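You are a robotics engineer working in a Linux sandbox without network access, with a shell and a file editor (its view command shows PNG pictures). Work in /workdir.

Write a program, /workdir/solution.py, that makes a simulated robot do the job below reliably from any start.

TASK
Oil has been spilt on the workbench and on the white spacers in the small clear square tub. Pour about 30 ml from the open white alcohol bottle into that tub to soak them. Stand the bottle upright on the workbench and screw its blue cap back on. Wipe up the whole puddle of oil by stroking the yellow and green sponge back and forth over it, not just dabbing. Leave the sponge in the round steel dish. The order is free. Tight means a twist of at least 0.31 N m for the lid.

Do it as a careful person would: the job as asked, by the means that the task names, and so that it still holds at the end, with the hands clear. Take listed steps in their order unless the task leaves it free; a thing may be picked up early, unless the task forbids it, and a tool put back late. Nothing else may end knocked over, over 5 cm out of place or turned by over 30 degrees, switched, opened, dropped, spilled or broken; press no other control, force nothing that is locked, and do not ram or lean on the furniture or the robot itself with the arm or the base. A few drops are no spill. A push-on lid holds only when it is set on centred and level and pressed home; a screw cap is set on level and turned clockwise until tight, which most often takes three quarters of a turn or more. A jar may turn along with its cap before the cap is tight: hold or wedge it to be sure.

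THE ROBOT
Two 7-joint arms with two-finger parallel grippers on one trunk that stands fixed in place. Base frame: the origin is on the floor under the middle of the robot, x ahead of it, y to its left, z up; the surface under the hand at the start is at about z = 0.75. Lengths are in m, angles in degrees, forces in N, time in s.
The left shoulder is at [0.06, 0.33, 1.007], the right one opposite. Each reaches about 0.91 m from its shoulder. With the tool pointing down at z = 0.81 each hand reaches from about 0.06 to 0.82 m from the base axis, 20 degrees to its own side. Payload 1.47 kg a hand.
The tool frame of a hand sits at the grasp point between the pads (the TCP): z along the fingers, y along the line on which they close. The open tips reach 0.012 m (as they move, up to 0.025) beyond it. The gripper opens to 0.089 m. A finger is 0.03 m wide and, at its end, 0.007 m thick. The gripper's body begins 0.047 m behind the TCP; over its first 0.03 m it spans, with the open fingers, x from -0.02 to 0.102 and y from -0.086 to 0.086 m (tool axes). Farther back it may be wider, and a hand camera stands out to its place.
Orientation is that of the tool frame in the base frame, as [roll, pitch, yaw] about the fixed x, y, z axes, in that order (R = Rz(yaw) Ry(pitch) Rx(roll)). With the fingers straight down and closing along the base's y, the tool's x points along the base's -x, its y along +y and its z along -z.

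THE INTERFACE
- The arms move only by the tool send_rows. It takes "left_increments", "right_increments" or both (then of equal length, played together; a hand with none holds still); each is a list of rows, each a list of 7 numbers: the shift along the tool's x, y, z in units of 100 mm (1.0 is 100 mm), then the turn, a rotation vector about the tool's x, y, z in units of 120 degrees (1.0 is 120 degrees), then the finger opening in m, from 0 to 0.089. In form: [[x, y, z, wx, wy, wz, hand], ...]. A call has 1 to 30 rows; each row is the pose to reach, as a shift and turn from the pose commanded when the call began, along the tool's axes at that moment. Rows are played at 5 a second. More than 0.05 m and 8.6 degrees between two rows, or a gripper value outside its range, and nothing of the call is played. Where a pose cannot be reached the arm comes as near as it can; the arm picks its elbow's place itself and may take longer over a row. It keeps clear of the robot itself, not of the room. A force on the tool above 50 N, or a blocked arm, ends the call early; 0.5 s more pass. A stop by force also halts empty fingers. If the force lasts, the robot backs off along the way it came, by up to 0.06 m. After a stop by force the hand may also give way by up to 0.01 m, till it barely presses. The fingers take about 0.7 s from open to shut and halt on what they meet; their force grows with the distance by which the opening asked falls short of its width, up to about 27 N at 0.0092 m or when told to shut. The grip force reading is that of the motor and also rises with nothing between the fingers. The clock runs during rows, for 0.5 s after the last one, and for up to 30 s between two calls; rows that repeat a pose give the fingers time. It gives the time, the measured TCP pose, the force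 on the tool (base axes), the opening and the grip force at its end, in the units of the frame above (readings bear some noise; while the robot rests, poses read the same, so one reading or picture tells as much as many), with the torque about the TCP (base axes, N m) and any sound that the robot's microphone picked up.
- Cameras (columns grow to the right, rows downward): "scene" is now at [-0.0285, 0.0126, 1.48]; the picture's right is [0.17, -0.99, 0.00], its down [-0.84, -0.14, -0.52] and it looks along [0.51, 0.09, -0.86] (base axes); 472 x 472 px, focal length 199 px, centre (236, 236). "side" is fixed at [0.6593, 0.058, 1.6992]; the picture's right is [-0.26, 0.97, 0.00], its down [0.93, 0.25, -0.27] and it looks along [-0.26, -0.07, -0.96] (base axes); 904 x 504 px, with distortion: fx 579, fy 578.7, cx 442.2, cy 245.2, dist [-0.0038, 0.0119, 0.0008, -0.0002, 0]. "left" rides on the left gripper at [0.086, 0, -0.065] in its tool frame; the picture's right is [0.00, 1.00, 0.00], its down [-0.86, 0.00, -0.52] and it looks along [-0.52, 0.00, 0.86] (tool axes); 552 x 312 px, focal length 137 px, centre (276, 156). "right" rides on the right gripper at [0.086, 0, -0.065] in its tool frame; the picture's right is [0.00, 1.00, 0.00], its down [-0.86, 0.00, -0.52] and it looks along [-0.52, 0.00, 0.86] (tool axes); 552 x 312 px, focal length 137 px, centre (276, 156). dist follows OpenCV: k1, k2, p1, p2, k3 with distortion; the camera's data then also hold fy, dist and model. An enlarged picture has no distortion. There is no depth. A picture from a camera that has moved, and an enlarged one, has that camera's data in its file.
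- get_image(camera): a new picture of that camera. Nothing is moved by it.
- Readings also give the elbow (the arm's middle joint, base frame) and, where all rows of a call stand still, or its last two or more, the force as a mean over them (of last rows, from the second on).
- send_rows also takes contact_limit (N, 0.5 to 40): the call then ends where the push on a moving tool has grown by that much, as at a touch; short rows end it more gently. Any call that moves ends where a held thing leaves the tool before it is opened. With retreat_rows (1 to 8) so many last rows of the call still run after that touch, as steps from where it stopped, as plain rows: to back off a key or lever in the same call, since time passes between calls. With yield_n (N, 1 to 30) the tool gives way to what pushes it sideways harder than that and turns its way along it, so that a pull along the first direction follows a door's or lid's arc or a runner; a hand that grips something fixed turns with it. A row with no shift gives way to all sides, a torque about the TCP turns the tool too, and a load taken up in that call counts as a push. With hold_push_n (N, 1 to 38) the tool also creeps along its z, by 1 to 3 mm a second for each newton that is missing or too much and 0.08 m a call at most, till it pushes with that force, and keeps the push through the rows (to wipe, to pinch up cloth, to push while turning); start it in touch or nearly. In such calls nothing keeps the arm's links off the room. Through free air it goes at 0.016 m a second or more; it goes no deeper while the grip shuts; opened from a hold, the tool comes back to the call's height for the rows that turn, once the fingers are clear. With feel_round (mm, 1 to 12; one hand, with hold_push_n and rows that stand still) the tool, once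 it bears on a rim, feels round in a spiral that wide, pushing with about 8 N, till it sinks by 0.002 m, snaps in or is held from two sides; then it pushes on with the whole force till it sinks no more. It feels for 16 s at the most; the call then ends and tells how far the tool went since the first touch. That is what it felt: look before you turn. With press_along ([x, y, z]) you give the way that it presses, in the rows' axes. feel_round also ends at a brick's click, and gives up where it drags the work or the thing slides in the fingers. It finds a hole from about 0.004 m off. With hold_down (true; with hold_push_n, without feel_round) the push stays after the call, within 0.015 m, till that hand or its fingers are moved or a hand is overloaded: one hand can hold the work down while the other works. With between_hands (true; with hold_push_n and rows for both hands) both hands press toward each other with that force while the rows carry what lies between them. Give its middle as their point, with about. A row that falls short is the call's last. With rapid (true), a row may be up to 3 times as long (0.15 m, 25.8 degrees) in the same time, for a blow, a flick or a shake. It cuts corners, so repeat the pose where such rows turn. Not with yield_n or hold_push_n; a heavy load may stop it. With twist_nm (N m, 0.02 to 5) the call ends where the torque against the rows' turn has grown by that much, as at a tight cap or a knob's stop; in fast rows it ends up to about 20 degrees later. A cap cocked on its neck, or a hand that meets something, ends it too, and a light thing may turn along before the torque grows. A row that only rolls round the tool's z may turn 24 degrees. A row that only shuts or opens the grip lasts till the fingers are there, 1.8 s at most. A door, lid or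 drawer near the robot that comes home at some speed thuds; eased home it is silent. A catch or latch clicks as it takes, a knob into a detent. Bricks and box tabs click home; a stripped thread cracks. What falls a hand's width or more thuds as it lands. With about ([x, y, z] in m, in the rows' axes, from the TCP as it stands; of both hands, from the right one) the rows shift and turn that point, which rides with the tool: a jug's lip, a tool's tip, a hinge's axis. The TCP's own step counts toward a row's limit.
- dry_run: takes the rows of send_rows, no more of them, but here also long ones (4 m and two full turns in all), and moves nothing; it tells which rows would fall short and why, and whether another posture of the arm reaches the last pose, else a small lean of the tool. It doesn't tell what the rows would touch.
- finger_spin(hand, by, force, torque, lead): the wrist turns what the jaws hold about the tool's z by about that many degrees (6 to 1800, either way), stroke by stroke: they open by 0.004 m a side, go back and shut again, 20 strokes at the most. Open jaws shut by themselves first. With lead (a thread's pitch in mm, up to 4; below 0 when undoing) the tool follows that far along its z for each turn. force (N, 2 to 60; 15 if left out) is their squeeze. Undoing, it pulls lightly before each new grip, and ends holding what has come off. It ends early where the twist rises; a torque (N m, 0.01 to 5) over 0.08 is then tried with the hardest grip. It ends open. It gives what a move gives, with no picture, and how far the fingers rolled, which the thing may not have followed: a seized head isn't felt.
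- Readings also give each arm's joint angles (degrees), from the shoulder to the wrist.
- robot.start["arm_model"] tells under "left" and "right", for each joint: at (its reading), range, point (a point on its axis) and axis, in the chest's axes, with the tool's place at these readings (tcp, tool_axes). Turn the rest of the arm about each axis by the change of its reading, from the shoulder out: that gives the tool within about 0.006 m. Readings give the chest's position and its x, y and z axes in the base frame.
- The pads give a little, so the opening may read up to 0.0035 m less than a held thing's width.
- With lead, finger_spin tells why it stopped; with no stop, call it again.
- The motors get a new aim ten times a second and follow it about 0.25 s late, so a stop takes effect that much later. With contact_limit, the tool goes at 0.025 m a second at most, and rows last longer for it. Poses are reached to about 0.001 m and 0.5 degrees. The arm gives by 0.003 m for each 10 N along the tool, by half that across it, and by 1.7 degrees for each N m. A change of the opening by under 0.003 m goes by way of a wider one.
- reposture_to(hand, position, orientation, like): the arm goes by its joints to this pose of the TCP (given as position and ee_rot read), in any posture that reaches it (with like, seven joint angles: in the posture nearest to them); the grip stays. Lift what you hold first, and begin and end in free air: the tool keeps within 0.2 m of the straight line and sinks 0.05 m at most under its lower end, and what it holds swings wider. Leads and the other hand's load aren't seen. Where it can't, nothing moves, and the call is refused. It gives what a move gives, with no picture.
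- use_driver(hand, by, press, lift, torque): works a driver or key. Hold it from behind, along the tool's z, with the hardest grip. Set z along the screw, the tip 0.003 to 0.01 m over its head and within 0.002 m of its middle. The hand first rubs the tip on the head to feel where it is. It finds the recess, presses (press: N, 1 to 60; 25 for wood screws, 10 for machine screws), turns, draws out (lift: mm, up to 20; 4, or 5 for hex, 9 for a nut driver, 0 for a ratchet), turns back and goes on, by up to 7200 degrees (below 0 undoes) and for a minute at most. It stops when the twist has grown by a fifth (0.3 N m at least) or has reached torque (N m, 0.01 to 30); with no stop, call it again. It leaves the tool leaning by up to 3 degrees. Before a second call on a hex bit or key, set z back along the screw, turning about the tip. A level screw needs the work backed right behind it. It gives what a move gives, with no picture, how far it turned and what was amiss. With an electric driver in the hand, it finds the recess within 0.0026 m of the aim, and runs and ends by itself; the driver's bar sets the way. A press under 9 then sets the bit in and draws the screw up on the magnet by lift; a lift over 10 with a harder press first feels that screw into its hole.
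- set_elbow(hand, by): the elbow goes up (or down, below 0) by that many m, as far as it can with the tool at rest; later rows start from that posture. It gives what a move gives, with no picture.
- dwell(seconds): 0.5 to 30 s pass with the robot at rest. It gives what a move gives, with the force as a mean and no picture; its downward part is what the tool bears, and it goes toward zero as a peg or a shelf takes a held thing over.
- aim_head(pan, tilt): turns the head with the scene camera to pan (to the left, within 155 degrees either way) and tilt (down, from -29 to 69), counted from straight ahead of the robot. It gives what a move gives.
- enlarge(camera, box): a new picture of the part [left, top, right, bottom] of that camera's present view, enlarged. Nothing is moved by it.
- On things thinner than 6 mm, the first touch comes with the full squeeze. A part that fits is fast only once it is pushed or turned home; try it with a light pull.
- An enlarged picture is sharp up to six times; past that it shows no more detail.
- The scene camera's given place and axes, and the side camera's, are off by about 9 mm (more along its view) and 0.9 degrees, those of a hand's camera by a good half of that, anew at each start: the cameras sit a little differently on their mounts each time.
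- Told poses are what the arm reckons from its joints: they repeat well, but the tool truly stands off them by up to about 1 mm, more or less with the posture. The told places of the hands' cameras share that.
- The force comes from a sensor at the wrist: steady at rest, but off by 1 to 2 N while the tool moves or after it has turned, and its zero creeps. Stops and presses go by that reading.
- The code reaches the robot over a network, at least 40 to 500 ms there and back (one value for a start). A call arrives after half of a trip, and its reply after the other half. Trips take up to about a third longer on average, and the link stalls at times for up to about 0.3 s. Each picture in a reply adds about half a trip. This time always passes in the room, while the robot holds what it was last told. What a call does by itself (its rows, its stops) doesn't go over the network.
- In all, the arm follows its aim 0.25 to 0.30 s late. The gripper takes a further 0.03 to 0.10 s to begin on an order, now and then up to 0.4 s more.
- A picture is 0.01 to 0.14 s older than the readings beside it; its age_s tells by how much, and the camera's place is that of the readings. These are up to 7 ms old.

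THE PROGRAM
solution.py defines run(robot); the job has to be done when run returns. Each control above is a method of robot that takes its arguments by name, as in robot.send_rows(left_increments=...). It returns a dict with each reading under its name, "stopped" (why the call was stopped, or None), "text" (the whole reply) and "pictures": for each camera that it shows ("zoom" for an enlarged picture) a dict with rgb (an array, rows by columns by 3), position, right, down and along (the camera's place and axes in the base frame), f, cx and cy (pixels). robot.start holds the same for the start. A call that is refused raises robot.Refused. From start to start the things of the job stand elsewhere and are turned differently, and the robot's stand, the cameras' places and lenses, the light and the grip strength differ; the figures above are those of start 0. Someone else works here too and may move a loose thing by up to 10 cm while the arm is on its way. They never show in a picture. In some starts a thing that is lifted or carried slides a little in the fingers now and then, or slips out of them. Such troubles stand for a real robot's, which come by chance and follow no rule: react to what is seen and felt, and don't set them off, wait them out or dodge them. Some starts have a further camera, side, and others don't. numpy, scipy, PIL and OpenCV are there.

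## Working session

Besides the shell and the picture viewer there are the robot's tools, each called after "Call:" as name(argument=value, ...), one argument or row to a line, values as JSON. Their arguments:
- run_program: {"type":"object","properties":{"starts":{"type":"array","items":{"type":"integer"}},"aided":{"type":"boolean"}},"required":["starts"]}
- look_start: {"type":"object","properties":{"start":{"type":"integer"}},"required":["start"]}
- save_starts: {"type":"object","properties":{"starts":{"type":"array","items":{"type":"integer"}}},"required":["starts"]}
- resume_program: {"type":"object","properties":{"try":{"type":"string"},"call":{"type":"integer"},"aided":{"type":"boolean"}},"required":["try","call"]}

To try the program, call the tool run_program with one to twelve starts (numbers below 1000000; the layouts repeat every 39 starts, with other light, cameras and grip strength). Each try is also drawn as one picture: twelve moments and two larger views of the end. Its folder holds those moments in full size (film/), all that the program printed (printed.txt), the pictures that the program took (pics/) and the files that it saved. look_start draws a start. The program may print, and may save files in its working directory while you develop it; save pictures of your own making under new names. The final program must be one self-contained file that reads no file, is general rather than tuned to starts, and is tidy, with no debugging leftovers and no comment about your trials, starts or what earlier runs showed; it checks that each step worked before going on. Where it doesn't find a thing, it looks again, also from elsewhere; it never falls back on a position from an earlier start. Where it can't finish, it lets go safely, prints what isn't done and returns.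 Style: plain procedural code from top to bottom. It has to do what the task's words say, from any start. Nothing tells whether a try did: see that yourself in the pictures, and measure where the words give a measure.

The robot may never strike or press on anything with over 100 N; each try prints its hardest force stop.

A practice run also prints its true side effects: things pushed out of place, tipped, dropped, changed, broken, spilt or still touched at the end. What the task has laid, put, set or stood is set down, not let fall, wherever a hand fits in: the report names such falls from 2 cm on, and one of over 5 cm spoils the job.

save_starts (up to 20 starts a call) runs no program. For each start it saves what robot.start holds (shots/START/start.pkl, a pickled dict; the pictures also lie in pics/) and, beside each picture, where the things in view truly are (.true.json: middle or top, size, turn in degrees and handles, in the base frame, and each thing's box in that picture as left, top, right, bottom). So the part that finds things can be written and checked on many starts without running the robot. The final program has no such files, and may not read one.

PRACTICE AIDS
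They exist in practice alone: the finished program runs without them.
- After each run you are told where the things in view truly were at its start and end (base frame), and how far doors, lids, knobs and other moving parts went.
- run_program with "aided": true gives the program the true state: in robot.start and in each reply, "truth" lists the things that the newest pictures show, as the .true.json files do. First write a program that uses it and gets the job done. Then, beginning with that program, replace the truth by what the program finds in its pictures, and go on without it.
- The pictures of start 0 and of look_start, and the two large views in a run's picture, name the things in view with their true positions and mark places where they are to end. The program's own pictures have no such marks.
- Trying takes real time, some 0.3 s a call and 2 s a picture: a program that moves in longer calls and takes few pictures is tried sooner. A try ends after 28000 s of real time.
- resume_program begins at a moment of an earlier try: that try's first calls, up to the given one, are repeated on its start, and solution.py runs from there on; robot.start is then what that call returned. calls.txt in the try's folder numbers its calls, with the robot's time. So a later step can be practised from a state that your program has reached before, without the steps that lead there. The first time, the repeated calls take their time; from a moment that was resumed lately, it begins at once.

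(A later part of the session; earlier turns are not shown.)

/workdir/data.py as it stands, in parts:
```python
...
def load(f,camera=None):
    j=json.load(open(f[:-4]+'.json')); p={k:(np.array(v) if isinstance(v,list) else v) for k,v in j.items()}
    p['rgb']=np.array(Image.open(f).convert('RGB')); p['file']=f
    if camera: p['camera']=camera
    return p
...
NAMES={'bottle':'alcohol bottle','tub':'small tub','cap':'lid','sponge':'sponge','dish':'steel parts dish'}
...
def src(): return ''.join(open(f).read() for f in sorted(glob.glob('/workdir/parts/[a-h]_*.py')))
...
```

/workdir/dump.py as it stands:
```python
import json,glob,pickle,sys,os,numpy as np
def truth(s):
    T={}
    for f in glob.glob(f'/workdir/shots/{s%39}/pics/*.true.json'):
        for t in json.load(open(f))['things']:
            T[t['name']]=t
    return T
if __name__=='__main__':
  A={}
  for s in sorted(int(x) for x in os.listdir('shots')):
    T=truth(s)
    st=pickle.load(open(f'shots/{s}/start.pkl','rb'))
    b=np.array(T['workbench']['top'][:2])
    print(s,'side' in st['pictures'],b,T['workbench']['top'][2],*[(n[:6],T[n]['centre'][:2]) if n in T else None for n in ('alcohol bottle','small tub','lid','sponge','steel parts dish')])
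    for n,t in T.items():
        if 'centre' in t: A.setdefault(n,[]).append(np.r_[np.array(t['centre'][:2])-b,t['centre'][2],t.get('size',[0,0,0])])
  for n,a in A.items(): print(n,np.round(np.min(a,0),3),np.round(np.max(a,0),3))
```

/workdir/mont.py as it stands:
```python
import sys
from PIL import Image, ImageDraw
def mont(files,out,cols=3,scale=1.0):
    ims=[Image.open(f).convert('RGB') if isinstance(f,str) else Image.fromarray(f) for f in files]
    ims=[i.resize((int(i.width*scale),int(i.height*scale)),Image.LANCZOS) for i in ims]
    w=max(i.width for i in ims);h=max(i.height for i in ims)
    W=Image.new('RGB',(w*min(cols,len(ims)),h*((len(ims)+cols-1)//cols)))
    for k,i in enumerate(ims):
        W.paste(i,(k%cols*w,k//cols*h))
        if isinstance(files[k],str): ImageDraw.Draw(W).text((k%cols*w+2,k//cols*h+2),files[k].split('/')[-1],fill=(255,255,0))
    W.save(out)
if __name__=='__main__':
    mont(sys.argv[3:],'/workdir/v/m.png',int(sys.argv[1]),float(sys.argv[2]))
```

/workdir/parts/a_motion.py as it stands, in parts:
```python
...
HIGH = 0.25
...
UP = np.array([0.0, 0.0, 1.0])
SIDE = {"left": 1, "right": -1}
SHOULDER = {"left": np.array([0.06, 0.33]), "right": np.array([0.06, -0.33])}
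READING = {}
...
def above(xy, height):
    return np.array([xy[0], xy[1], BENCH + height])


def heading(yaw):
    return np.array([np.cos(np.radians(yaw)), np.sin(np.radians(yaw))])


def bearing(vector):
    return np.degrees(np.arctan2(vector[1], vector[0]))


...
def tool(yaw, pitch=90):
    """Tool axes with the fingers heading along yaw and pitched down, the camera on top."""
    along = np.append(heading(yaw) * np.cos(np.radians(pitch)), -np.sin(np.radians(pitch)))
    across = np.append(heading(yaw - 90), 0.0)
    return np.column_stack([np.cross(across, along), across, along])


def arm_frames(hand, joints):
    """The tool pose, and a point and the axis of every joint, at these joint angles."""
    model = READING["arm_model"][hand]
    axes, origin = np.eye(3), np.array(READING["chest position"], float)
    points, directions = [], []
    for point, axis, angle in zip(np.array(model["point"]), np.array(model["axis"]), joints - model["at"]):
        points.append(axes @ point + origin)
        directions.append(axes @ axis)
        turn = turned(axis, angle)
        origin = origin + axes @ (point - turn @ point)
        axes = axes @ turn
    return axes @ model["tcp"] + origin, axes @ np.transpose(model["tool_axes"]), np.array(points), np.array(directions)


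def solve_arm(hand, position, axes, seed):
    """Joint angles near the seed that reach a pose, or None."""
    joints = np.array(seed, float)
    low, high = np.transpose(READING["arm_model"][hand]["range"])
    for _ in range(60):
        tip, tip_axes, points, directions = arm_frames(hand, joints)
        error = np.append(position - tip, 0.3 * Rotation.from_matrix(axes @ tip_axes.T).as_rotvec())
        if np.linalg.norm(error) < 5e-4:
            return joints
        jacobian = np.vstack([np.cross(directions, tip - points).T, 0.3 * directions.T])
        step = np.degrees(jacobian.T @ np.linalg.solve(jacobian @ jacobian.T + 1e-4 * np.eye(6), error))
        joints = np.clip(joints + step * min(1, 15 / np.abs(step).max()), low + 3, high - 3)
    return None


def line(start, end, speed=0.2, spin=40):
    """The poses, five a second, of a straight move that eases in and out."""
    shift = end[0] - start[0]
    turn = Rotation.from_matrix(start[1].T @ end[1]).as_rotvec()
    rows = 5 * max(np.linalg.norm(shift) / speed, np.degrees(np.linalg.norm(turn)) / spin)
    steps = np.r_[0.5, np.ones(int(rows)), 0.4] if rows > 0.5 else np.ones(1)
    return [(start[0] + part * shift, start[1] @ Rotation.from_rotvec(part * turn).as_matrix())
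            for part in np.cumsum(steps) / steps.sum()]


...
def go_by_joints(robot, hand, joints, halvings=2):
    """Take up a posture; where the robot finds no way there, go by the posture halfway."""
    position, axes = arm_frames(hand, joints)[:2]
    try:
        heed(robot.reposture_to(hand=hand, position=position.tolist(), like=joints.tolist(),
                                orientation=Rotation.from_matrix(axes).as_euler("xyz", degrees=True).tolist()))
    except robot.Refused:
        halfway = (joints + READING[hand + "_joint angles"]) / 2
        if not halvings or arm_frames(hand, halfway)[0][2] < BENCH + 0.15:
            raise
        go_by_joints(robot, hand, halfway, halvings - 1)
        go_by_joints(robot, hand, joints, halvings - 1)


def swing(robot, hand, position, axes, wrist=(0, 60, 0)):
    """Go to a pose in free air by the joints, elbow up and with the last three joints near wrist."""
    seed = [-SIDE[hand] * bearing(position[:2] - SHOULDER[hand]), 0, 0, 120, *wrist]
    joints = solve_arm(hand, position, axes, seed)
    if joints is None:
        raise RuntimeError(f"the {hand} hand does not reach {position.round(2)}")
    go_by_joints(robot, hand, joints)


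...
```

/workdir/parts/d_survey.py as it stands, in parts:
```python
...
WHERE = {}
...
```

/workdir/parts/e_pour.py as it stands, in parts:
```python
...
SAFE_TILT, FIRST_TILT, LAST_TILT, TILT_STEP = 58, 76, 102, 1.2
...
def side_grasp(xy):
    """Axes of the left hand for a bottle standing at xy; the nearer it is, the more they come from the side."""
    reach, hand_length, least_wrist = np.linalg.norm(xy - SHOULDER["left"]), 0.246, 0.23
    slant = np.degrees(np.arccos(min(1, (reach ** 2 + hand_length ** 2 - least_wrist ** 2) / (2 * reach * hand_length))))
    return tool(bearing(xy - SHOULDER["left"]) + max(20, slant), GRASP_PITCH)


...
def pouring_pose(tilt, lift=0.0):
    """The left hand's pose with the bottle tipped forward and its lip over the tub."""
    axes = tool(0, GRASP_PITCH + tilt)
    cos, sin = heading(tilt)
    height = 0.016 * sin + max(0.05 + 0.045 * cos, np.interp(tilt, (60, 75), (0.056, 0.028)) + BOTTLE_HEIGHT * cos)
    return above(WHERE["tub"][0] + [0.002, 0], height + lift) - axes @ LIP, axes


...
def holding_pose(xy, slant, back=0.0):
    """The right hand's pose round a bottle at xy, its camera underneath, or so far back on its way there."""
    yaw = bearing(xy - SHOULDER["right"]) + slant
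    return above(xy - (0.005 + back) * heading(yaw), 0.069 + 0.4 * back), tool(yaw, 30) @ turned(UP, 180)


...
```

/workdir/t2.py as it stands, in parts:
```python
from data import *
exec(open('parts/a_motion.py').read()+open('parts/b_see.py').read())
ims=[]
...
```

View /workdir/runs/023_start15/film.png

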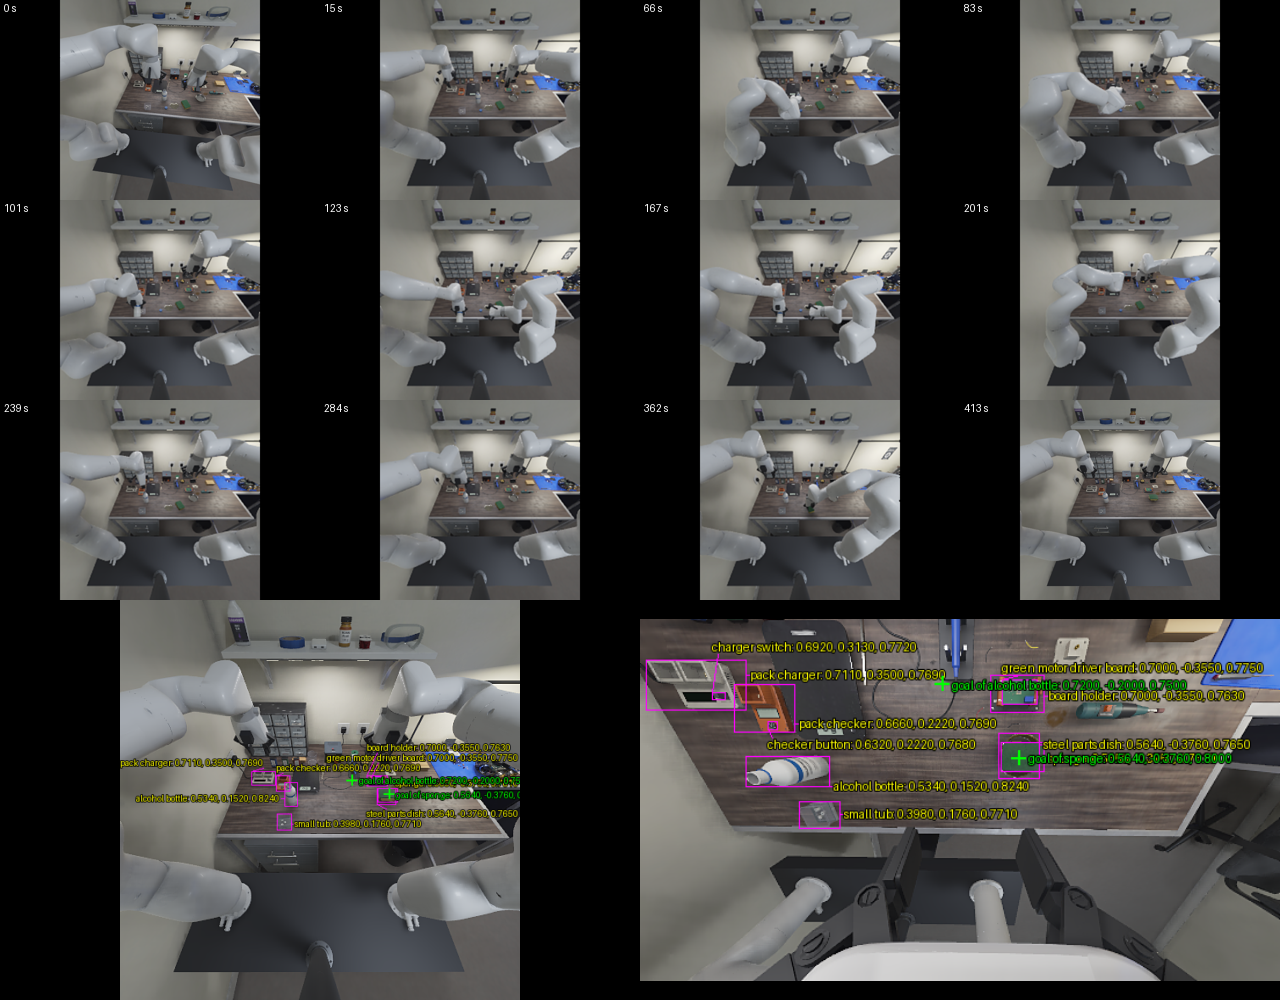

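```bash
cd /workdir && cat > t12.py <<'E'
from data import *
exec(src())
log=lambda *a:None
READING.update(pickle.load(open('shots/0/start.pkl','rb')))
def ik(hand,position,axes,wrist,seed=None):
    seed = seed or [-SIDE[hand] * bearing(position[:2] - SHOULDER[hand]), 0, 0, 120, *wrist]
    return solve_arm(hand,position,axes,seed)
print('watch')
for x in (0.36,0.45,0.55,0.62,0.7):
  for y in (0.1,0.25,0.4,0.55):
    b=np.array([x,y])-0.24*heading(80)
    q=ik('right',above(b,0.16),tool(75,30),(-30,-30,0)); q2=ik('right',above(b,0.16),tool(75,30),(-70,-50,30))
    print(x,y,None if q is None else q.round(),None if q2 is None else q2.round())
print('hold')
for x in (0.4,0.5,0.6):
  for y in (0.1,0.2,0.3,0.4):
   for sl in (-15,0,15):
    xy=np.array([x,y]); r=np.linalg.norm(xy-SHOULDER['right'])
    if not .5<r<.83: continue
    p,a=holding_pose(xy,sl,0.1); p=p+0.07*UP-0.03*a[:,2]
    q=ik('right',p,a,(-60,-50,-140)); q2=ik('right',p,a,(0,-30,-160))
    print(x,y,sl,None if q is None else q.round(),None if q2 is None else q2.round())
E
python3 t12.py; python3 -c "
import pickle,numpy as np
m=pickle.load(open('/workdir/shots/0/start.pkl','rb'))['arm_model']['right']
for k,v in m.items(): print(k,np.round(v,3).tolist())"
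```

```text
watch
0.36 0.1 [ 18.   6. -31. 165. -93. -64.  11.] [ 12.   6. -26. 165. -94. -63.  11.]
0.36 0.25 [ 43.   8. -18. 162. -56. -55.  12.] [ 39.   8. -13. 162. -56. -55.  11.]
0.36 0.4 [ 56.  18.  -6. 143. -33. -45.  14.] [ 55.  18.  -5. 143. -33. -44.  13.]
0.36 0.55 [ 60.  33.   3. 116. -20. -30.  10.] [ 65.  34.  -4. 115. -25. -31.  17.]
0.45 0.1 [ 12.  18. -22. 145. -92. -66.  21.] [ 10.  18. -20. 145. -93. -65.  21.]
0.45 0.25 [ 32.  18. -15. 143. -69. -55.  23.] [ 31.  18. -14. 143. -69. -55.  23.]
0.45 0.4 [ 44.  27.  -7. 127. -54. -43.  27.] [ 44.  27.  -7. 127. -54. -43.  27.]
0.45 0.55 [ 44.  41.   9. 100. -46. -24.  26.] [ 50.  42.   1.  98. -52. -27.  36.]
0.55 0.1 [  6.  30. -15. 120. -95. -67.  34.] [  7.  31. -16. 120. -95. -67.  34.]
0.55 0.25 [ 22.  31. -11. 118. -81. -55.  38.] [ 24.  31. -12. 118. -81. -56.  38.]
0.55 0.4 [ 32.  39.  -3. 101. -76. -41.  47.] [ 35.  39.  -7. 101. -75. -42.  48.]
0.55 0.55 [  44.   62.   -5.   52. -106.  -32.   94.] [  45.   62.   -7.   52. -103.  -33.   94.]
0.62 0.1 [  3.  41. -12.  99. -99. -67.  45.] [  5.  41. -14.  99. -98. -69.  45.]
0.62 0.25 [ 17.  42.  -8.  96. -91. -55.  51.] [ 20.  42. -12.  96. -89. -57.  51.]
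0.62 0.4 [ 27.  52.  -2.  74. -95. -42.  68.] [ 31.  52.  -9.  74. -90. -45.  68.]
0.62 0.55 None None
0.7 0.1 [   1.   58.   -9.   65. -104.  -70.   64.] [   3.   58.  -14.   65. -101.  -72.   63.]
0.7 0.25 [  14.   61.   -8.   57. -102.  -59.   74.] [ 17.  61. -14.  58. -98. -62.  73.]
0.7 0.4 None None
0.7 0.55 None None
hold
0.4 0.1 -15 [   5.  -24.   75.  169.   40.  -31. -172.] [   5.  -24.   75.  169.   40.  -31. -172.]
0.4 0.1 0 [  29.  -13.   20.  175.   -8.  -43. -172.] None
0.4 0.1 15 [  31.   -3.  -13.  164.  -60.  -48. -161.] [  37.   -3.  -18.  164.  -60.  -48. -161.]
0.4 0.2 -15 None None
0.4 0.2 0 None None
0.4 0.2 15 [  42.    8.  -10.  149.  -54.  -45. -157.] [  45.    8.  -13.  149.  -54.  -45. -157.]
0.4 0.3 -15 [ 128.   27.  -55.  137.   29.  -27. -172.] [ 128.   27.  -54.  137.   29.  -27. -172.]
0.4 0.3 0 [  77.   14.  -18.  142.   -6.  -35. -172.] [  77.   14.  -18.  142.   -6.  -35. -172.]
0.4 0.3 15 [  49.   19.   -9.  130.  -55.  -40. -149.] [  50.   19.   -9.  130.  -55.  -40. -149.]
0.4 0.4 -15 [ 114.   36.  -43.  117.   28.  -19. -172.] [ 114.   36.  -43.  117.   28.  -19. -172.]
0.4 0.4 0 [  71.   26.   -8.  122.   -6.  -28. -172.] [  71.   26.   -8.  122.   -6.  -28. -172.]
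0.4 0.4 15 [  52.   32.   -5.  107.  -65.  -33. -135.] [  49.   32.   -2.  107.  -64.  -32. -136.]
0.5 0.1 -15 None None
0.5 0.1 0 None None
0.5 0.1 15 [  29.    6.  -10.  152.  -54.  -45. -158.] [  32.    6.  -14.  152.  -55.  -46. -158.]
0.5 0.2 -15 [ 124.   24.  -60.  143.   30.  -29. -172.] [ 124.   24.  -60.  143.   30.  -29. -172.]
0.5 0.2 0 None None
0.5 0.2 15 [  37.   16.   -9.  137.  -54.  -42. -152.] [  39.   16.  -11.  136.  -54.  -42. -152.]
0.5 0.3 -15 [ 110.   32.  -47.  126.   28.  -23. -172.] [ 110.   32.  -47.  126.   28.  -23. -172.]
0.5 0.3 0 [  64.   21.  -11.  130.   -6.  -31. -172.] [  64.   21.  -11.  130.   -6.  -31. -172.]
0.5 0.3 15 [  43.   27.   -7.  117.  -59.  -36. -142.] [  42.   26.   -6.  117.  -59.  -36. -142.]
0.6 0.1 -15 [ 112.   25.  -60.  142.   30.  -28. -172.] [ 112.   25.  -60.  142.   30.  -28. -172.]
0.6 0.1 0 None None
0.6 0.1 15 [  26.   16.   -9.  136.  -54.  -42. -152.] [  27.   16.  -10.  136.  -54.  -42. -152.]
0.6 0.2 -15 [ 102.   31.  -48.  128.   28.  -24. -172.] [ 102.   31.  -48.  128.   28.  -24. -172.]
0.6 0.2 0 [  54.   19.  -12.  133.   -6.  -32. -172.] [  54.   19.  -12.  133.   -6.  -32. -172.]
0.6 0.2 15 [  32.   25.   -8.  120.  -58.  -37. -143.] [  31.   25.   -7.  121.  -58.  -37. -144.]
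0.6 0.3 -15 [  95.   40.  -42.  111.   28.  -17. -172.] [  95.   40.  -42.  111.   28.  -17. -172.]
0.6 0.3 0 [  55.   29.   -9.  116.   -9.  -25. -169.] [  54.   29.   -7.  116.   -6.  -25. -172.]
0.6 0.3 15 [  35.   36.   -4.   99.  -70.  -31. -128.] [  31.   36.    1.   99.  -70.  -29. -131.]
at [81.69, -27.11, -49.17, 122.28, -20.84, 77.1, -139.41]
range [[-175.0, 175.0], [-116.0, 118.0], [-175.0, 175.0], [-3.0, 181.0], [-175.0, 175.0], [-95.0, 178.0], [-175.0, 175.0]]
point [[0.06, -0.33, 0.0], [0.06, -0.33, 0.0], [0.041, -0.462, 0.261], [0.084, -0.438, 0.276], [0.368, -0.23, 0.271], [0.368, -0.23, 0.271], [0.426, -0.181, 0.174]]
axis [[0.0, 0.0, 1.0], [-0.99, 0.144, 0.0], [-0.066, -0.451, 0.89], [-0.55, 0.761, 0.345], [0.739, 0.635, -0.223], [-0.652, 0.758, -0.002], [0.001, -0.002, -1.0]]Traceback (most recent call last):
  File "<string>", line 4, in <module>
    for k,v in m.items(): print(k,np.round(v,3).tolist())
                                  ~~~~~~~~^^^^^
    return _wrapfunc(a, 'round', decimals=decimals, out=out)
    return _wrapit(obj, method, *args, **kwds)
    result = getattr(arr, method)(*args, **kwds)
numpy._core._exceptions._UFuncOutputCastingError: Cannot cast ufunc 'multiply' output from dtype('float64') to dtype('bool') with casting rule 'same_kind'
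```

```bash
cd /workdir && python3 - <<'E'
import re
p='parts/a_motion.py'; s=open(p).read()
a=s.index('def arm_frames'); b=s.index('def line(')
s=s[:a]+'''def tool_pose(hand, joints):
    """The pose of a hand at these joint angles."""
    model = READING["arm_model"][hand]
    axes, origin = np.eye(3), np.array(READING["chest position"], float)
    turns = Rotation.from_rotvec(np.radians(joints - model["at"])[:, None] * model["axis"]).as_matrix()
    for point, turn in zip(np.array(model["point"]), turns):
        origin = origin + axes @ (point - turn @ point)
        axes = axes @ turn
    return axes @ model["tcp"] + origin, axes @ np.transpose(model["tool_axes"])


def posture(hand, position, axes, wrist):
    """Joint angles that reach a pose, elbow up and with the last three joints near wrist; or None."""
    def miss(joints):
        tip, tip_axes = tool_pose(hand, joints)
        return np.r_[tip - position, 0.2 * (tip_axes - axes).ravel(), 2e-5 * (joints - seed)]

    low, high = np.transpose(READING["arm_model"][hand]["range"]) + [[4], [-4]]
    seed = np.clip([-SIDE[hand] * bearing(position[:2] - SHOULDER[hand]), 0, 0, 120, *wrist], low, high)
    fit = least_squares(miss, seed, bounds=(low, high), ftol=1e-3, max_nfev=60)
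    return fit.x if np.linalg.norm(fit.fun[:12]) < 0.002 else None


'''+s[b:]
s=s.replace('arm_frames(hand, joints)[:2]','tool_pose(hand, joints)').replace('arm_frames(hand, halfway)','tool_pose(hand, halfway)')
s=s.replace('''    """Go to a pose in free air by the joints, elbow up and with the last three joints near wrist."""
    seed = [-SIDE[hand] * bearing(position[:2] - SHOULDER[hand]), 0, 0, 120, *wrist]
    joints = solve_arm(hand, position, axes, seed)
''','''    """Go to a pose in free air by the joints."""
    joints = posture(hand, position, axes, wrist)
''')
import shutil; shutil.copytree('parts','parts_v1',dirs_exist_ok=True)
open(p,'w').write(s)
E
cat > t12.py <<'E'
from data import *
import time
old={}; exec(open('parts_v1/a_motion.py').read(),old)
exec(src())
log=lambda *a:None
READING.update(pickle.load(open('shots/0/start.pkl','rb'))); old['READING'].update(READING)
def both(tag,hand,position,axes,wrist):
    seed = [-SIDE[hand] * bearing(position[:2] - SHOULDER[hand]), 0, 0, 120, *wrist]
    q=old['solve_arm'](hand,position,axes,seed); t=time.time(); r=posture(hand,position,axes,wrist); t=time.time()-t
    T.append(t)
    if q is None or r is None or abs(q-r).max()>12: print(tag,None if q is None else q.round(),None if r is None else r.round())
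T=[]
for n in range(39):
    tr=truth(n); c=lambda k:np.array(tr[NAMES[k]]['centre'][:2])
    try:
      both(f'{n} watch','right',above(c('tub')-0.24*heading(80),0.16),tool(75,30),(-30,-30,0))
      both(f'{n} pick','left',above(c('bottle'),HIGH),side_grasp(c('bottle')),(0,-30,0))
      WHERE['tub']=c('tub'),0
      both(f'{n} pour','left',*pouring_pose(SAFE_TILT,0.07),(0,60,0))
    except KeyError as e: print(n,e)
print('hold')
for x in (0.4,0.5,0.6):
  for y in (0.1,0.2,0.3,0.4):
   for sl in (-15,0,15):
    xy=np.array([x,y]); r=np.linalg.norm(xy-SHOULDER['right'])
    if not .5<r<.83: continue
    p,a=holding_pose(xy,sl,0.1); p=p+0.07*UP-0.03*a[:,2]
    both(f'{x} {y} {sl}','right',p,a,(-60,-50,-140))
print(np.mean(T),max(T))
E
python3 t12.py
```

```text
0 pick [  37.   36.    3.   76.  118.  -33. -103.] [ 76.  34. -55. 110.   7.  -1.  27.]
2 watch [  41.   70.  -11.   34. -110.  -40.  105.] [ 47.  71. -30.  37. -90. -46. 101.]
3 pick [ 19.  -1.  25. 137.  88. -34. -58.] [ 33.  -1.  12. 137.  87. -34. -58.]
4 pick [ 10. -12.  36. 147. 119. -57. -52.] [ 33. -10.  15. 148. 115. -61. -49.]
5 pick [ 11. -11.  33. 146. 100. -39. -58.] [ 34. -10.  11. 147.  97. -43. -56.]
6 pick [  38.   46.   11.   58.  121.  -39. -114.] [ 74.  37. -49. 101.   2.   2.  31.]
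9 pick [ 37.  28.   1.  91. 110. -31. -91.] [ 84.  31. -63. 118.  14.  -3.  21.]
11 pick [ 33. -11.  33. 146. 104. -43. -57.] [ 56.  -9.  12. 146. 101. -47. -55.]
12 pick [ 29.  -1.  25. 136.  88. -34. -58.] [ 43.  -1.  12. 136.  87. -34. -58.]
13 pick [ 26.  -2.  26. 138.  88. -34. -58.] [ 41.  -2.  12. 138.  87. -34. -58.]
14 watch [ 32.  50.  12.  81. -89. -25.  61.] [ 42.  49.  -5.  80. -82. -33.  64.]
17 pick [ 32.  -1.  25. 136.  88. -34. -58.] [ 45.  -1.  12. 136.  87. -34. -58.]
18 pick [ 23.  -4.  28. 140.  88. -33. -57.] [ 40.  -4.  12. 140.  88. -35. -57.]
20 pick [-10.  -6.  30. 142.  89. -33. -57.] [  9.  -5.  12. 142.  88. -35. -57.]
21 pick [ 24.  -6.  29. 142.  89. -33. -57.] [ 42.  -5.  12. 142.  88. -35. -57.]
23 pick [ 18. -12.  34. 147.  97. -34. -58.] [ 43. -10.  11. 147.  94. -39. -56.]
24 pick [  4. -12.  34. 146.  98. -36. -58.] [ 28. -10.  11. 147.  95. -40. -56.]
25 pick [  3. -12.  35. 147. 115. -54. -54.] [ 25. -10.  15. 147. 112. -58. -51.]
26 watch [ 21.  56.  -6.  66. -99. -51.  71.] [ 28.  57. -19.  66. -89. -57.  71.]
26 pick [ 18.  -1.  25. 137.  88. -34. -58.] [ 31.  -1.  12. 137.  87. -34. -58.]
27 pick [ 21. -12.  35. 147.  95. -33. -57.] [ 46. -10.  11. 147.  92. -38. -56.]
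28 pick [ 38.  20.   5. 106.  98. -32. -77.] [ 23.  21.  23. 106.  93. -37. -76.]
30 pick [ 16. -10.  33. 145.  91. -32. -56.] [ 39.  -9.  11. 145.  89. -35. -56.]
31 pick [ 32.  -1.  25. 136.  88. -34. -58.] [ 45.  -1.  12. 136.  87. -34. -58.]
33 watch [ 27.  52.  -3.  74. -95. -43.  68.] [ 34.  53. -16.  74. -87. -49.  68.]
33 pick [  6. -11.  33. 146. 101. -39. -58.] [ 30. -10.  11. 147.  98. -43. -56.]
34 pick [ -4. -12.  34. 146.  99. -37. -58.] [ 20. -10.  11. 147.  96. -41. -56.]
35 pick [ 16. -12.  34. 146.  99. -37. -58.] [ 39. -10.  11. 147.  96. -41. -56.]
36 pick [ 32.  -1.  25. 136.  88. -34. -58.] [ 45.  -1.  12. 136.  87. -34. -58.]
37 pick [ 34.  18.   7. 109.  96. -32. -75.] [ 22.  19.  21. 109.  93. -36. -74.]
38 watch None None
hold
0.4 0.1 -15 [   5.  -24.   75.  169.   40.  -31. -172.] [  63.  -24.   -4.  158. -120.   24.  -47.]
0.4 0.2 -15 None [  65.   -7.   -1.  142. -125.   22.  -42.]
0.4 0.2 0 None [ -44.  -27.   89.  156.  -32.  -47. -138.]
0.4 0.3 -15 [ 128.   27.  -55.  137.   29.  -27. -172.] [ 138.   36.  -73.  139.   -2.  -25. -139.]
0.4 0.4 -15 [ 114.   36.  -43.  117.   28.  -19. -172.] [ 121.   42.  -61.  119.  -13.  -18. -128.]
0.4 0.4 0 [  71.   26.   -8.  122.   -6.  -28. -172.] [  85.   28.  -27.  121.  -21.  -29. -153.]
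0.5 0.1 -15 None [  54.  -10.   -3.  145. -125.   23.  -42.]
0.5 0.1 0 None [ -38.   -5.   80.  162.   -8.  -41. -171.]
0.5 0.2 -15 [ 124.   24.  -60.  143.   30.  -29. -172.] [ 134.   38.  -82.  144.  -10.  -26. -129.]
0.5 0.2 0 None [  75.   11.  -27.  147.   -7.  -37. -171.]
0.5 0.3 -15 [ 110.   32.  -47.  126.   28.  -23. -172.] [ 119.   39.  -66.  128.   -8.  -21. -133.]
0.5 0.3 0 [  64.   21.  -11.  130.   -6.  -31. -172.] [  76.   22.  -26.  130.  -15.  -32. -160.]
0.6 0.1 0 None [  63.   11.  -27.  147.   -7.  -37. -171.]
0.6 0.2 -15 [ 102.   31.  -48.  128.   28.  -24. -172.] [ 111.   38.  -67.  130.   -7.  -22. -134.]
0.6 0.2 0 [  54.   19.  -12.  133.   -6.  -32. -172.] [  65.   21.  -25.  133.  -13.  -33. -163.]
0.6 0.3 -15 [  95.   40.  -42.  111.   28.  -17. -172.] [ 101.   43.  -58.  113.  -17.  -16. -124.]
0.6 0.3 0 [  55.   29.   -9.  116.   -9.  -25. -169.] [  67.   31.  -26.  114.  -25.  -27. -148.]
0.018546263376871746 0.06269145011901855
```

```bash
cd /workdir && cp parts_v1/a_motion.py parts/a_motion.py && python3 - <<'E'
p='parts/a_motion.py'; s=open(p).read()
a=s.index('def solve_arm'); b=s.index('def line(')
s=s[:a]+'''def posture(hand, position, axes, wrist):
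    """Joint angles that reach a pose, elbow up and with the last three joints near wrist; or None."""
    joints = np.array([-SIDE[hand] * bearing(position[:2] - SHOULDER[hand]), 0, 0, 120, *wrist])
    low, high = np.transpose(READING["arm_model"][hand]["range"]) + [[10], [-10]]
    for _ in range(100):
        tip, tip_axes, points, directions = arm_frames(hand, joints)
        error = np.append(position - tip, 0.3 * Rotation.from_matrix(axes @ tip_axes.T).as_rotvec())
        excess = np.radians(np.clip(joints, low, high) - joints)
        if np.linalg.norm(error) < 5e-4 and np.abs(excess).max() < 0.02:
            return joints
        jacobian = np.vstack([np.cross(directions, tip - points).T, 0.3 * directions.T, np.diag(excess != 0)])
        step = np.degrees(jacobian.T @ np.linalg.solve(jacobian @ jacobian.T + 1e-4 * np.eye(13), np.append(error, excess)))
        joints = joints + step * min(1, 15 / np.abs(step).max())
    return None


'''+s[b:]
s=s.replace('''    """Go to a pose in free air by the joints, elbow up and with the last three joints near wrist."""
    seed = [-SIDE[hand] * bearing(position[:2] - SHOULDER[hand]), 0, 0, 120, *wrist]
    joints = solve_arm(hand, position, axes, seed)
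''','''    """Go to a pose in free air by the joints."""
    joints = posture(hand, position, axes, wrist)
''')
open(p,'w').write(s)
E
python3 t12.py; grep -h 'repos.* R \[' runs/02[0-3]*/log.txt | grep -v '\[180, -10\|\[-180, -10' | cut -c1-140 | head -40
```

```text
38 watch None None
hold
0.4 0.1 0 [  29.  -13.   20.  175.   -8.  -43. -172.] [ -29.  -34.   66.  171.  -39.  -54. -134.]
0.4 0.2 -15 None [ -25.  -24.   99.  155.   26.  -30. -165.]
0.4 0.2 0 None [ -44.   -9.   97.  159.  -13.  -41. -165.]
0.4 0.3 -15 [ 128.   27.  -55.  137.   29.  -27. -172.] [ -49.  -29.  121.  138.   23.  -26. -165.]
0.4 0.3 0 [  77.   14.  -18.  142.   -6.  -35. -172.] [  89.   15.  -32.  141.  -12.  -36. -165.]
0.5 0.1 -15 None [ -32.  -24.   95.  158.   28.  -30. -166.]
0.5 0.1 0 None [ -44.   -9.   83.  162.  -13.  -42. -165.]
0.5 0.2 -15 [ 124.   24.  -60.  143.   30.  -29. -172.] [ -53.  -26.  115.  143.   24.  -28. -166.]
0.5 0.2 0 None [  88.   13.  -42.  147.  -12.  -38. -165.]
0.6 0.1 -15 [ 112.   25.  -60.  142.   30.  -28. -172.] [ -65.  -27.  116.  143.   24.  -28. -166.]
0.6 0.1 0 None [  75.   13.  -41.  147.  -12.  -38. -165.]
0.0028275048651662813 0.039071083068847656
#3 repos  t 6.4 R [0.5299, -0.2404, 1.0198] [180, 0, -70] F [-0.1, 0.4, -0.1] Mz 0.0 w 88.8 0.1 q [15, 0, -4, 108, 0, 72, 80] EL 0.42  
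#29 repos  t 71.0 R [0.6241, 0.0891, 0.9099] [180, -60, 75] F [0.5, 0.0, -0.2] Mz 0.06 w 88.8 0.1 q [21, 55, -6, 66, -98, -51, 71]   
#82 repos  t 184.7 R [0.4429, 0.0987, 0.944] [-180, 60, -150] F [-0.4, 0.1, 0.5] Mz -0.02 w 88.8 0.1 q [118, 27, -62, 140, 24, -26, -166]   
#104 repos  t 227.1 R [0.6109, -0.2716, 1.0001] [-180, 0, -71] F [0.5, 0.6, -0.3] Mz -0.01 w 88.8 0.1 q [6, 15, 0, 92, 0, 72, 77]   
#3 repos  t 7.5 R [0.5302, -0.2406, 1.0198] [180, 0, -70] F [-0.2, -1.2, -1.1] Mz 0.01 w 88.8 0.1 q [13, 0, -3, 108, 0, 71, 80] EL 0.49  
#29 repos  t 82.2 R [0.4019, 0.1957, 0.9094] [180, -60, 75] F [-1.7, -0.7, -1.1] Mz -0.12 w 88.8 0.1 q [43, 28, -1, 123, -49, -38, 25]   
#81 repos  t 215.2 R [0.4116, 0.1278, 0.9441] [180, 60, -146] F [0.7, -0.5, 0.4] Mz 0.1 w 88.8 0.0 q [121, 27, -60, 140, 24, -27, -166]   
#103 repos  t 268.1 R [0.4818, -0.2944, 1.0007] [180, 0, 80] F [-0.9, -0.8, -1.3] Mz 0.0 w 88.8 0.1 q [8, -10, -3, 122, 0, 67, -74]   
#3 repos  t 6.5 R [0.5296, -0.2407, 1.0203] [180, 0, -70] F [0.7, 1.0, 0.1] Mz 0.02 w 88.7 0.1 q [16, 0, -5, 107, 0, 72, 80] EL 0.44  
#30 repos  t 70.6 R [0.3354, 0.1136, 0.9092] [180, -60, 75] F [0.9, 0.2, 0.4] Mz 0.11 w 88.7 0.0 q [49, 15, -8, 148, -41, -48, 14]   
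#96 repos  t 202.3 R [0.441, -0.3179, 1.0] [-180, 0, 39] F [1.3, 0.9, 0.0] Mz 0.02 w 88.7 0.1 q [2, -18, -1, 130, 0, 68, -37]   
#103 repos  t 217.2 R [0.4506, -0.0468, 0.9996] [180, 0, 0] F [0.5, 0.4, 0.0] Mz 0.01 w 46.4 5.3 q [28, 1, 7, 110, 0, 68, 36]   
#129 repos  t 299.1 R [0.5831, 0.016, 0.9995] [-180, 0, -90] F [0.3, 0.1, 0.5] Mz -0.01 w 46.4 4.8 q [34, 32, -1, 67, 0, 80, 123]   
#3 repos  t 7.6 R [0.5297, -0.2402, 1.0202] [180, 0, -70] F [0.6, 0.6, 0.4] Mz 0.01 w 88.7 0.0 q [24, 0, -13, 107, 0, 72, 80]   
#39 repos  t 108.0 R [0.3557, -0.0592, 0.9104] [180, -60, 75] F [1.0, 0.1, 0.4] Mz 0.12 w 88.7 0.1 q [23, 9, -17, 157, -76, -59, 14]   
#127 repos  t 290.2 R [0.4647, -0.2106, 1.0] [-180, 0, 23] F [1.1, 0.8, 0.6] Mz 0.01 w 88.7 0.0 q [12, -10, 3, 122, 0, 67, -7]   
#134 repos  t 308.1 R [0.449, -0.0953, 0.9998] [180, 0, 0] F [-0.4, 0.3, -0.2] Mz 0.01 w 46.4 5.4 q [25, -3, 5, 115, 0, 68, 30]   
#155 repos  t 381.1 R [0.5615, -0.2896, 0.9995] [-180, 0, -90] F [-0.6, -0.5, 0.1] Mz 0.0 w 46.4 5.3 q [6, 5, -2, 105, 0, 69, 94]   
#3 repos  t 6.3 R [0.5301, -0.2402, 1.0197] [180, 0, -70] F [0.6, 2.2, -2.8] Mz 0.0 w 88.9 0.1 q [20, 0, -9, 108, 0, 71, 81]   
#30 repos  t 68.7 R [0.4019, 0.0823, 0.9099] [-180, -60, 75] F [1.2, 1.5, -4.1] Mz 0.1 w 88.9 0.0 q [39, 20, -11, 138, -59, -50, 24]   
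#94 repos  t 192.8 R [0.3812, -0.4648, 0.9999] [-180, 0, 43] F [1.6, 2.0, -3.3] Mz 0.01 w 88.9 0.1 q [-23, -24, 0, 135, 0, 69, -66]   
#101 repos  t 208.2 R [0.4007, -0.0961, 1.0004] [-180, 0, 0] F [-0.7, -0.1, -0.5] Mz 0.01 w 46.8 5.1 q [32, -11, 1, 124, 0, 67, 33]   
#132 repos  t 308.0 R [0.5407, -0.185, 0.9993] [180, 0, -90] F [-1.1, -0.8, 0.4] Mz 0.02 w 46.8 5.5 q [11, 5, 5, 105, 0, 69, 107]   
#3 repos  t 6.5 R [0.53, -0.2403, 1.02] [-180, 0, -70] F [-0.3, 0.4, 0.4] Mz -0.02 w 88.9 0.1 q [16, 0, -5, 108, 0, 71, 80] EL 0.48  
#51 repos  t 110.9 R [0.4116, 0.138, 0.9444] [-180, 60, -145] F [-0.1, 0.3, 0.6] Mz -0.02 w 88.9 0.0 q [121, 28, -61, 139, 21, -26, -163]   
#74 repos  t 154.2 R [0.5421, -0.3699, 0.9994] [-180, 0, -19] F [-0.8, -0.4, 0.1] Mz -0.04 w 88.9 0.1 q [6, 1, -11, 109, 0, 68, 13]   
#81 repos  t 168.4 R [0.5499, 0.0055, 1.0004] [180, 0, 0] F [-0.4, -0.1, -0.1] Mz 0.0 w 46.7 5.3 q [33, 23, 0, 79, 0, 76, 34]   
#102 repos  t 230.9 R [0.5589, -0.0893, 0.9997] [-180, 0, -90] F [-0.3, 0.3, -0.4] Mz 0.0 w 46.7 4.8 q [24, 15, 1, 92, 0, 72, 115]   
```

```bash
cd /workdir && cat > t13.py <<'E'
from data import *
exec(src())
READING.update(pickle.load(open('shots/0/start.pkl','rb')))
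for r in (0.45,0.5,0.6,0.7,0.8,0.85):
   for sl in (-25,-15,15,25):
    xy=SHOULDER['right']+r*heading(55); s=np.sign(sl); out=[]
    p,a=holding_pose(xy,sl,0.1)
    for P in ((p+0.07*UP-0.03*a[:,2],a),(p,a),holding_pose(xy,sl)):
        q=posture('right',*P,(-55*s,-45,-150*s)); out.append(None if q is None else q.round().astype(int).tolist())
    print(r,sl,*out)
print('watch')
for x,y in ((.55,.55),(.63,.51),(.67,.52),(.7,.4),(.72,.56),(.75,.6),(.77,.3),(.36,.05)):
  for b in (80,70,60,50):
    t=np.array([x,y])-0.24*heading(b)
    print(x,y,b,*[None if q is None else q.round().astype(int).tolist() for q in [posture('right',above(t,h),tool(b-5,30),(-30,-30,0)) for h in (0.16,0.07)]])
E
python3 t13.py
```

```text
0.45 -25 [87, -4, 25, 164, 95, -58, 157] None [39, 43, 40, 151, 47, -83, 165]
0.45 -15 None None [36, 40, 35, 157, 31, -80, 165]
0.45 15 None None [74, 40, -35, 157, -31, -80, -165]
0.45 25 [23, -4, -25, 164, -95, -58, -157] None [71, 43, -40, 151, -47, -83, -165]
0.5 -25 [82, 1, 21, 158, 86, -57, 155] [40, 38, 52, 155, 61, -85, 165] [49, 40, 29, 142, 48, -72, 165]
0.5 -15 [82, -10, 14, 171, 68, -49, 161] [32, 32, 51, 165, 44, -81, 165] [42, 38, 28, 148, 32, -71, 165]
0.5 15 [28, -10, -14, 171, -68, -49, -161] [78, 32, -51, 165, -44, -81, -165] [68, 38, -28, 148, -32, -71, -165]
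0.5 25 [28, 1, -21, 158, -86, -57, -155] [70, 38, -52, 155, -61, -85, -165] [61, 40, -29, 142, -48, -72, -165]
0.6 -25 [76, 13, 15, 141, 77, -53, 149] [73, 29, 12, 140, 61, -59, 165] [70, 42, 4, 123, 51, -52, 165]
0.6 -15 [71, 4, 11, 155, 55, -46, 159] [50, 28, 27, 149, 41, -63, 165] [56, 40, 13, 130, 33, -54, 165]
0.6 15 [39, 4, -11, 155, -55, -46, -159] [60, 28, -27, 149, -41, -63, -165] [54, 40, -13, 130, -33, -54, -165]
0.6 25 [34, 13, -15, 141, -77, -53, -149] [37, 29, -12, 140, -61, -59, -165] [40, 42, -4, 123, -51, -52, -165]
0.7 -25 [73, 25, 11, 119, 78, -49, 137] [71, 39, 9, 117, 64, -51, 151] [69, 54, 3, 95, 62, -42, 146]
0.7 -15 [68, 17, 9, 134, 54, -41, 151] [67, 33, 5, 130, 40, -48, 165] [67, 49, -1, 107, 36, -39, 165]
0.7 15 [42, 17, -9, 134, -54, -41, -151] [43, 33, -5, 130, -40, -48, -165] [43, 49, 1, 107, -36, -39, -165]
0.7 25 [37, 25, -11, 119, -78, -49, -137] [39, 39, -9, 117, -64, -51, -151] [41, 54, -3, 95, -62, -42, -146]
0.8 -25 [71, 41, 9, 89, 87, -44, 117] [72, 53, 5, 86, 77, -42, 130] None
0.8 -15 [70, 31, 4, 109, 64, -33, 137] [68, 45, 2, 105, 48, -36, 153] [73, 66, -12, 72, 61, -20, 145]
0.8 15 [40, 31, -4, 109, -64, -33, -137] [42, 45, -2, 105, -48, -36, -153] [37, 66, 12, 72, -61, -20, -145]
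0.8 25 [39, 41, -9, 89, -87, -44, -117] [38, 53, -5, 86, -77, -42, -130] None
0.85 -25 [70, 53, 11, 65, 97, -45, 99] [71, 65, 6, 58, 93, -40, 107] None
0.85 -15 [73, 40, -1, 91, 77, -27, 122] [71, 52, -3, 88, 58, -29, 143] [85, 88, -57, 53, 81, 6, 165]
0.85 15 [37, 40, 1, 91, -77, -27, -122] [39, 52, 3, 88, -58, -29, -143] [25, 88, 57, 53, -81, 6, -165]
0.85 25 [40, 53, -10, 65, -97, -45, -99] [39, 65, -6, 58, -93, -40, -107] None
watch
0.55 0.55 80 [44, 62, -5, 52, -106, -32, 94] [22, 71, 36, 72, -81, -11, 32]
0.55 0.55 70 [47, 45, 9, 95, -22, -19, 10] [49, 57, 7, 91, -17, -27, 4]
0.55 0.55 60 [70, 44, -5, 96, 24, -20, -14] [66, 56, -1, 92, 19, -29, -11]
0.55 0.55 50 [106, 62, -47, 83, 77, -3, -26] [87, 64, -16, 76, 69, -22, -36]
0.63 0.51 80 None None
0.63 0.51 70 [27, 52, 22, 84, -55, -13, 27] [34, 62, 14, 82, -40, -22, 15]
0.63 0.51 60 [53, 45, 2, 95, 1, -20, -2] [53, 57, 3, 91, 1, -27, -4]
0.63 0.51 50 [79, 49, -17, 87, 50, -16, -26] [71, 60, -7, 84, 40, -25, -20]
0.67 0.52 80 None None
0.67 0.52 70 [17, 65, 43, 71, -66, 0, 20] [25, 72, 29, 67, -57, -10, 17]
0.67 0.52 60 [48, 50, 4, 85, -7, -15, 2] [49, 62, 4, 80, -4, -22, -1]
0.67 0.52 50 [76, 54, -20, 80, 43, -11, -19] [69, 65, -11, 75, 38, -19, -18]
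0.7 0.4 80 None None
0.7 0.4 70 [23, 54, 7, 70, -100, -29, 75] [20, 62, 11, 77, -76, -28, 42]
0.7 0.4 60 [31, 41, 8, 103, -32, -24, 16] [34, 53, 6, 100, -24, -32, 8]
0.7 0.4 50 [51, 38, 0, 107, 13, -26, -9] [49, 51, 2, 103, 10, -34, -7]
0.72 0.56 80 None None
0.72 0.56 70 [26, 83, 61, 42, -56, 16, -8] [32, 95, 63, 30, -51, 13, -20]
0.72 0.56 60 [45, 65, 10, 57, -12, -2, 2] [47, 78, 9, 49, -9, -6, -2]
0.72 0.56 50 [72, 70, -30, 55, 37, 3, -5] [70, 82, -30, 46, 40, -1, -4]
0.75 0.6 80 None None
0.75 0.6 70 None None
0.75 0.6 60 None None
0.75 0.6 50 None None
0.77 0.3 80 None None
0.77 0.3 70 [19, 63, -6, 50, -104, -46, 86] [17, 71, -2, 53, -96, -42, 70]
0.77 0.3 60 [15, 44, 8, 93, -71, -27, 46] [19, 55, 6, 94, -52, -33, 25]
0.77 0.3 50 [30, 36, 4, 111, -19, -27, 9] [32, 49, 4, 107, -14, -36, 3]
0.36 0.05 80 [8, 9, -34, 162, -105, -67, 11] [5, 36, -27, 161, -89, -75, -15]
0.36 0.05 70 [54, -43, -89, 171, -137, -24, 43] None
0.36 0.05 60 None None
0.36 0.05 50 None None
```

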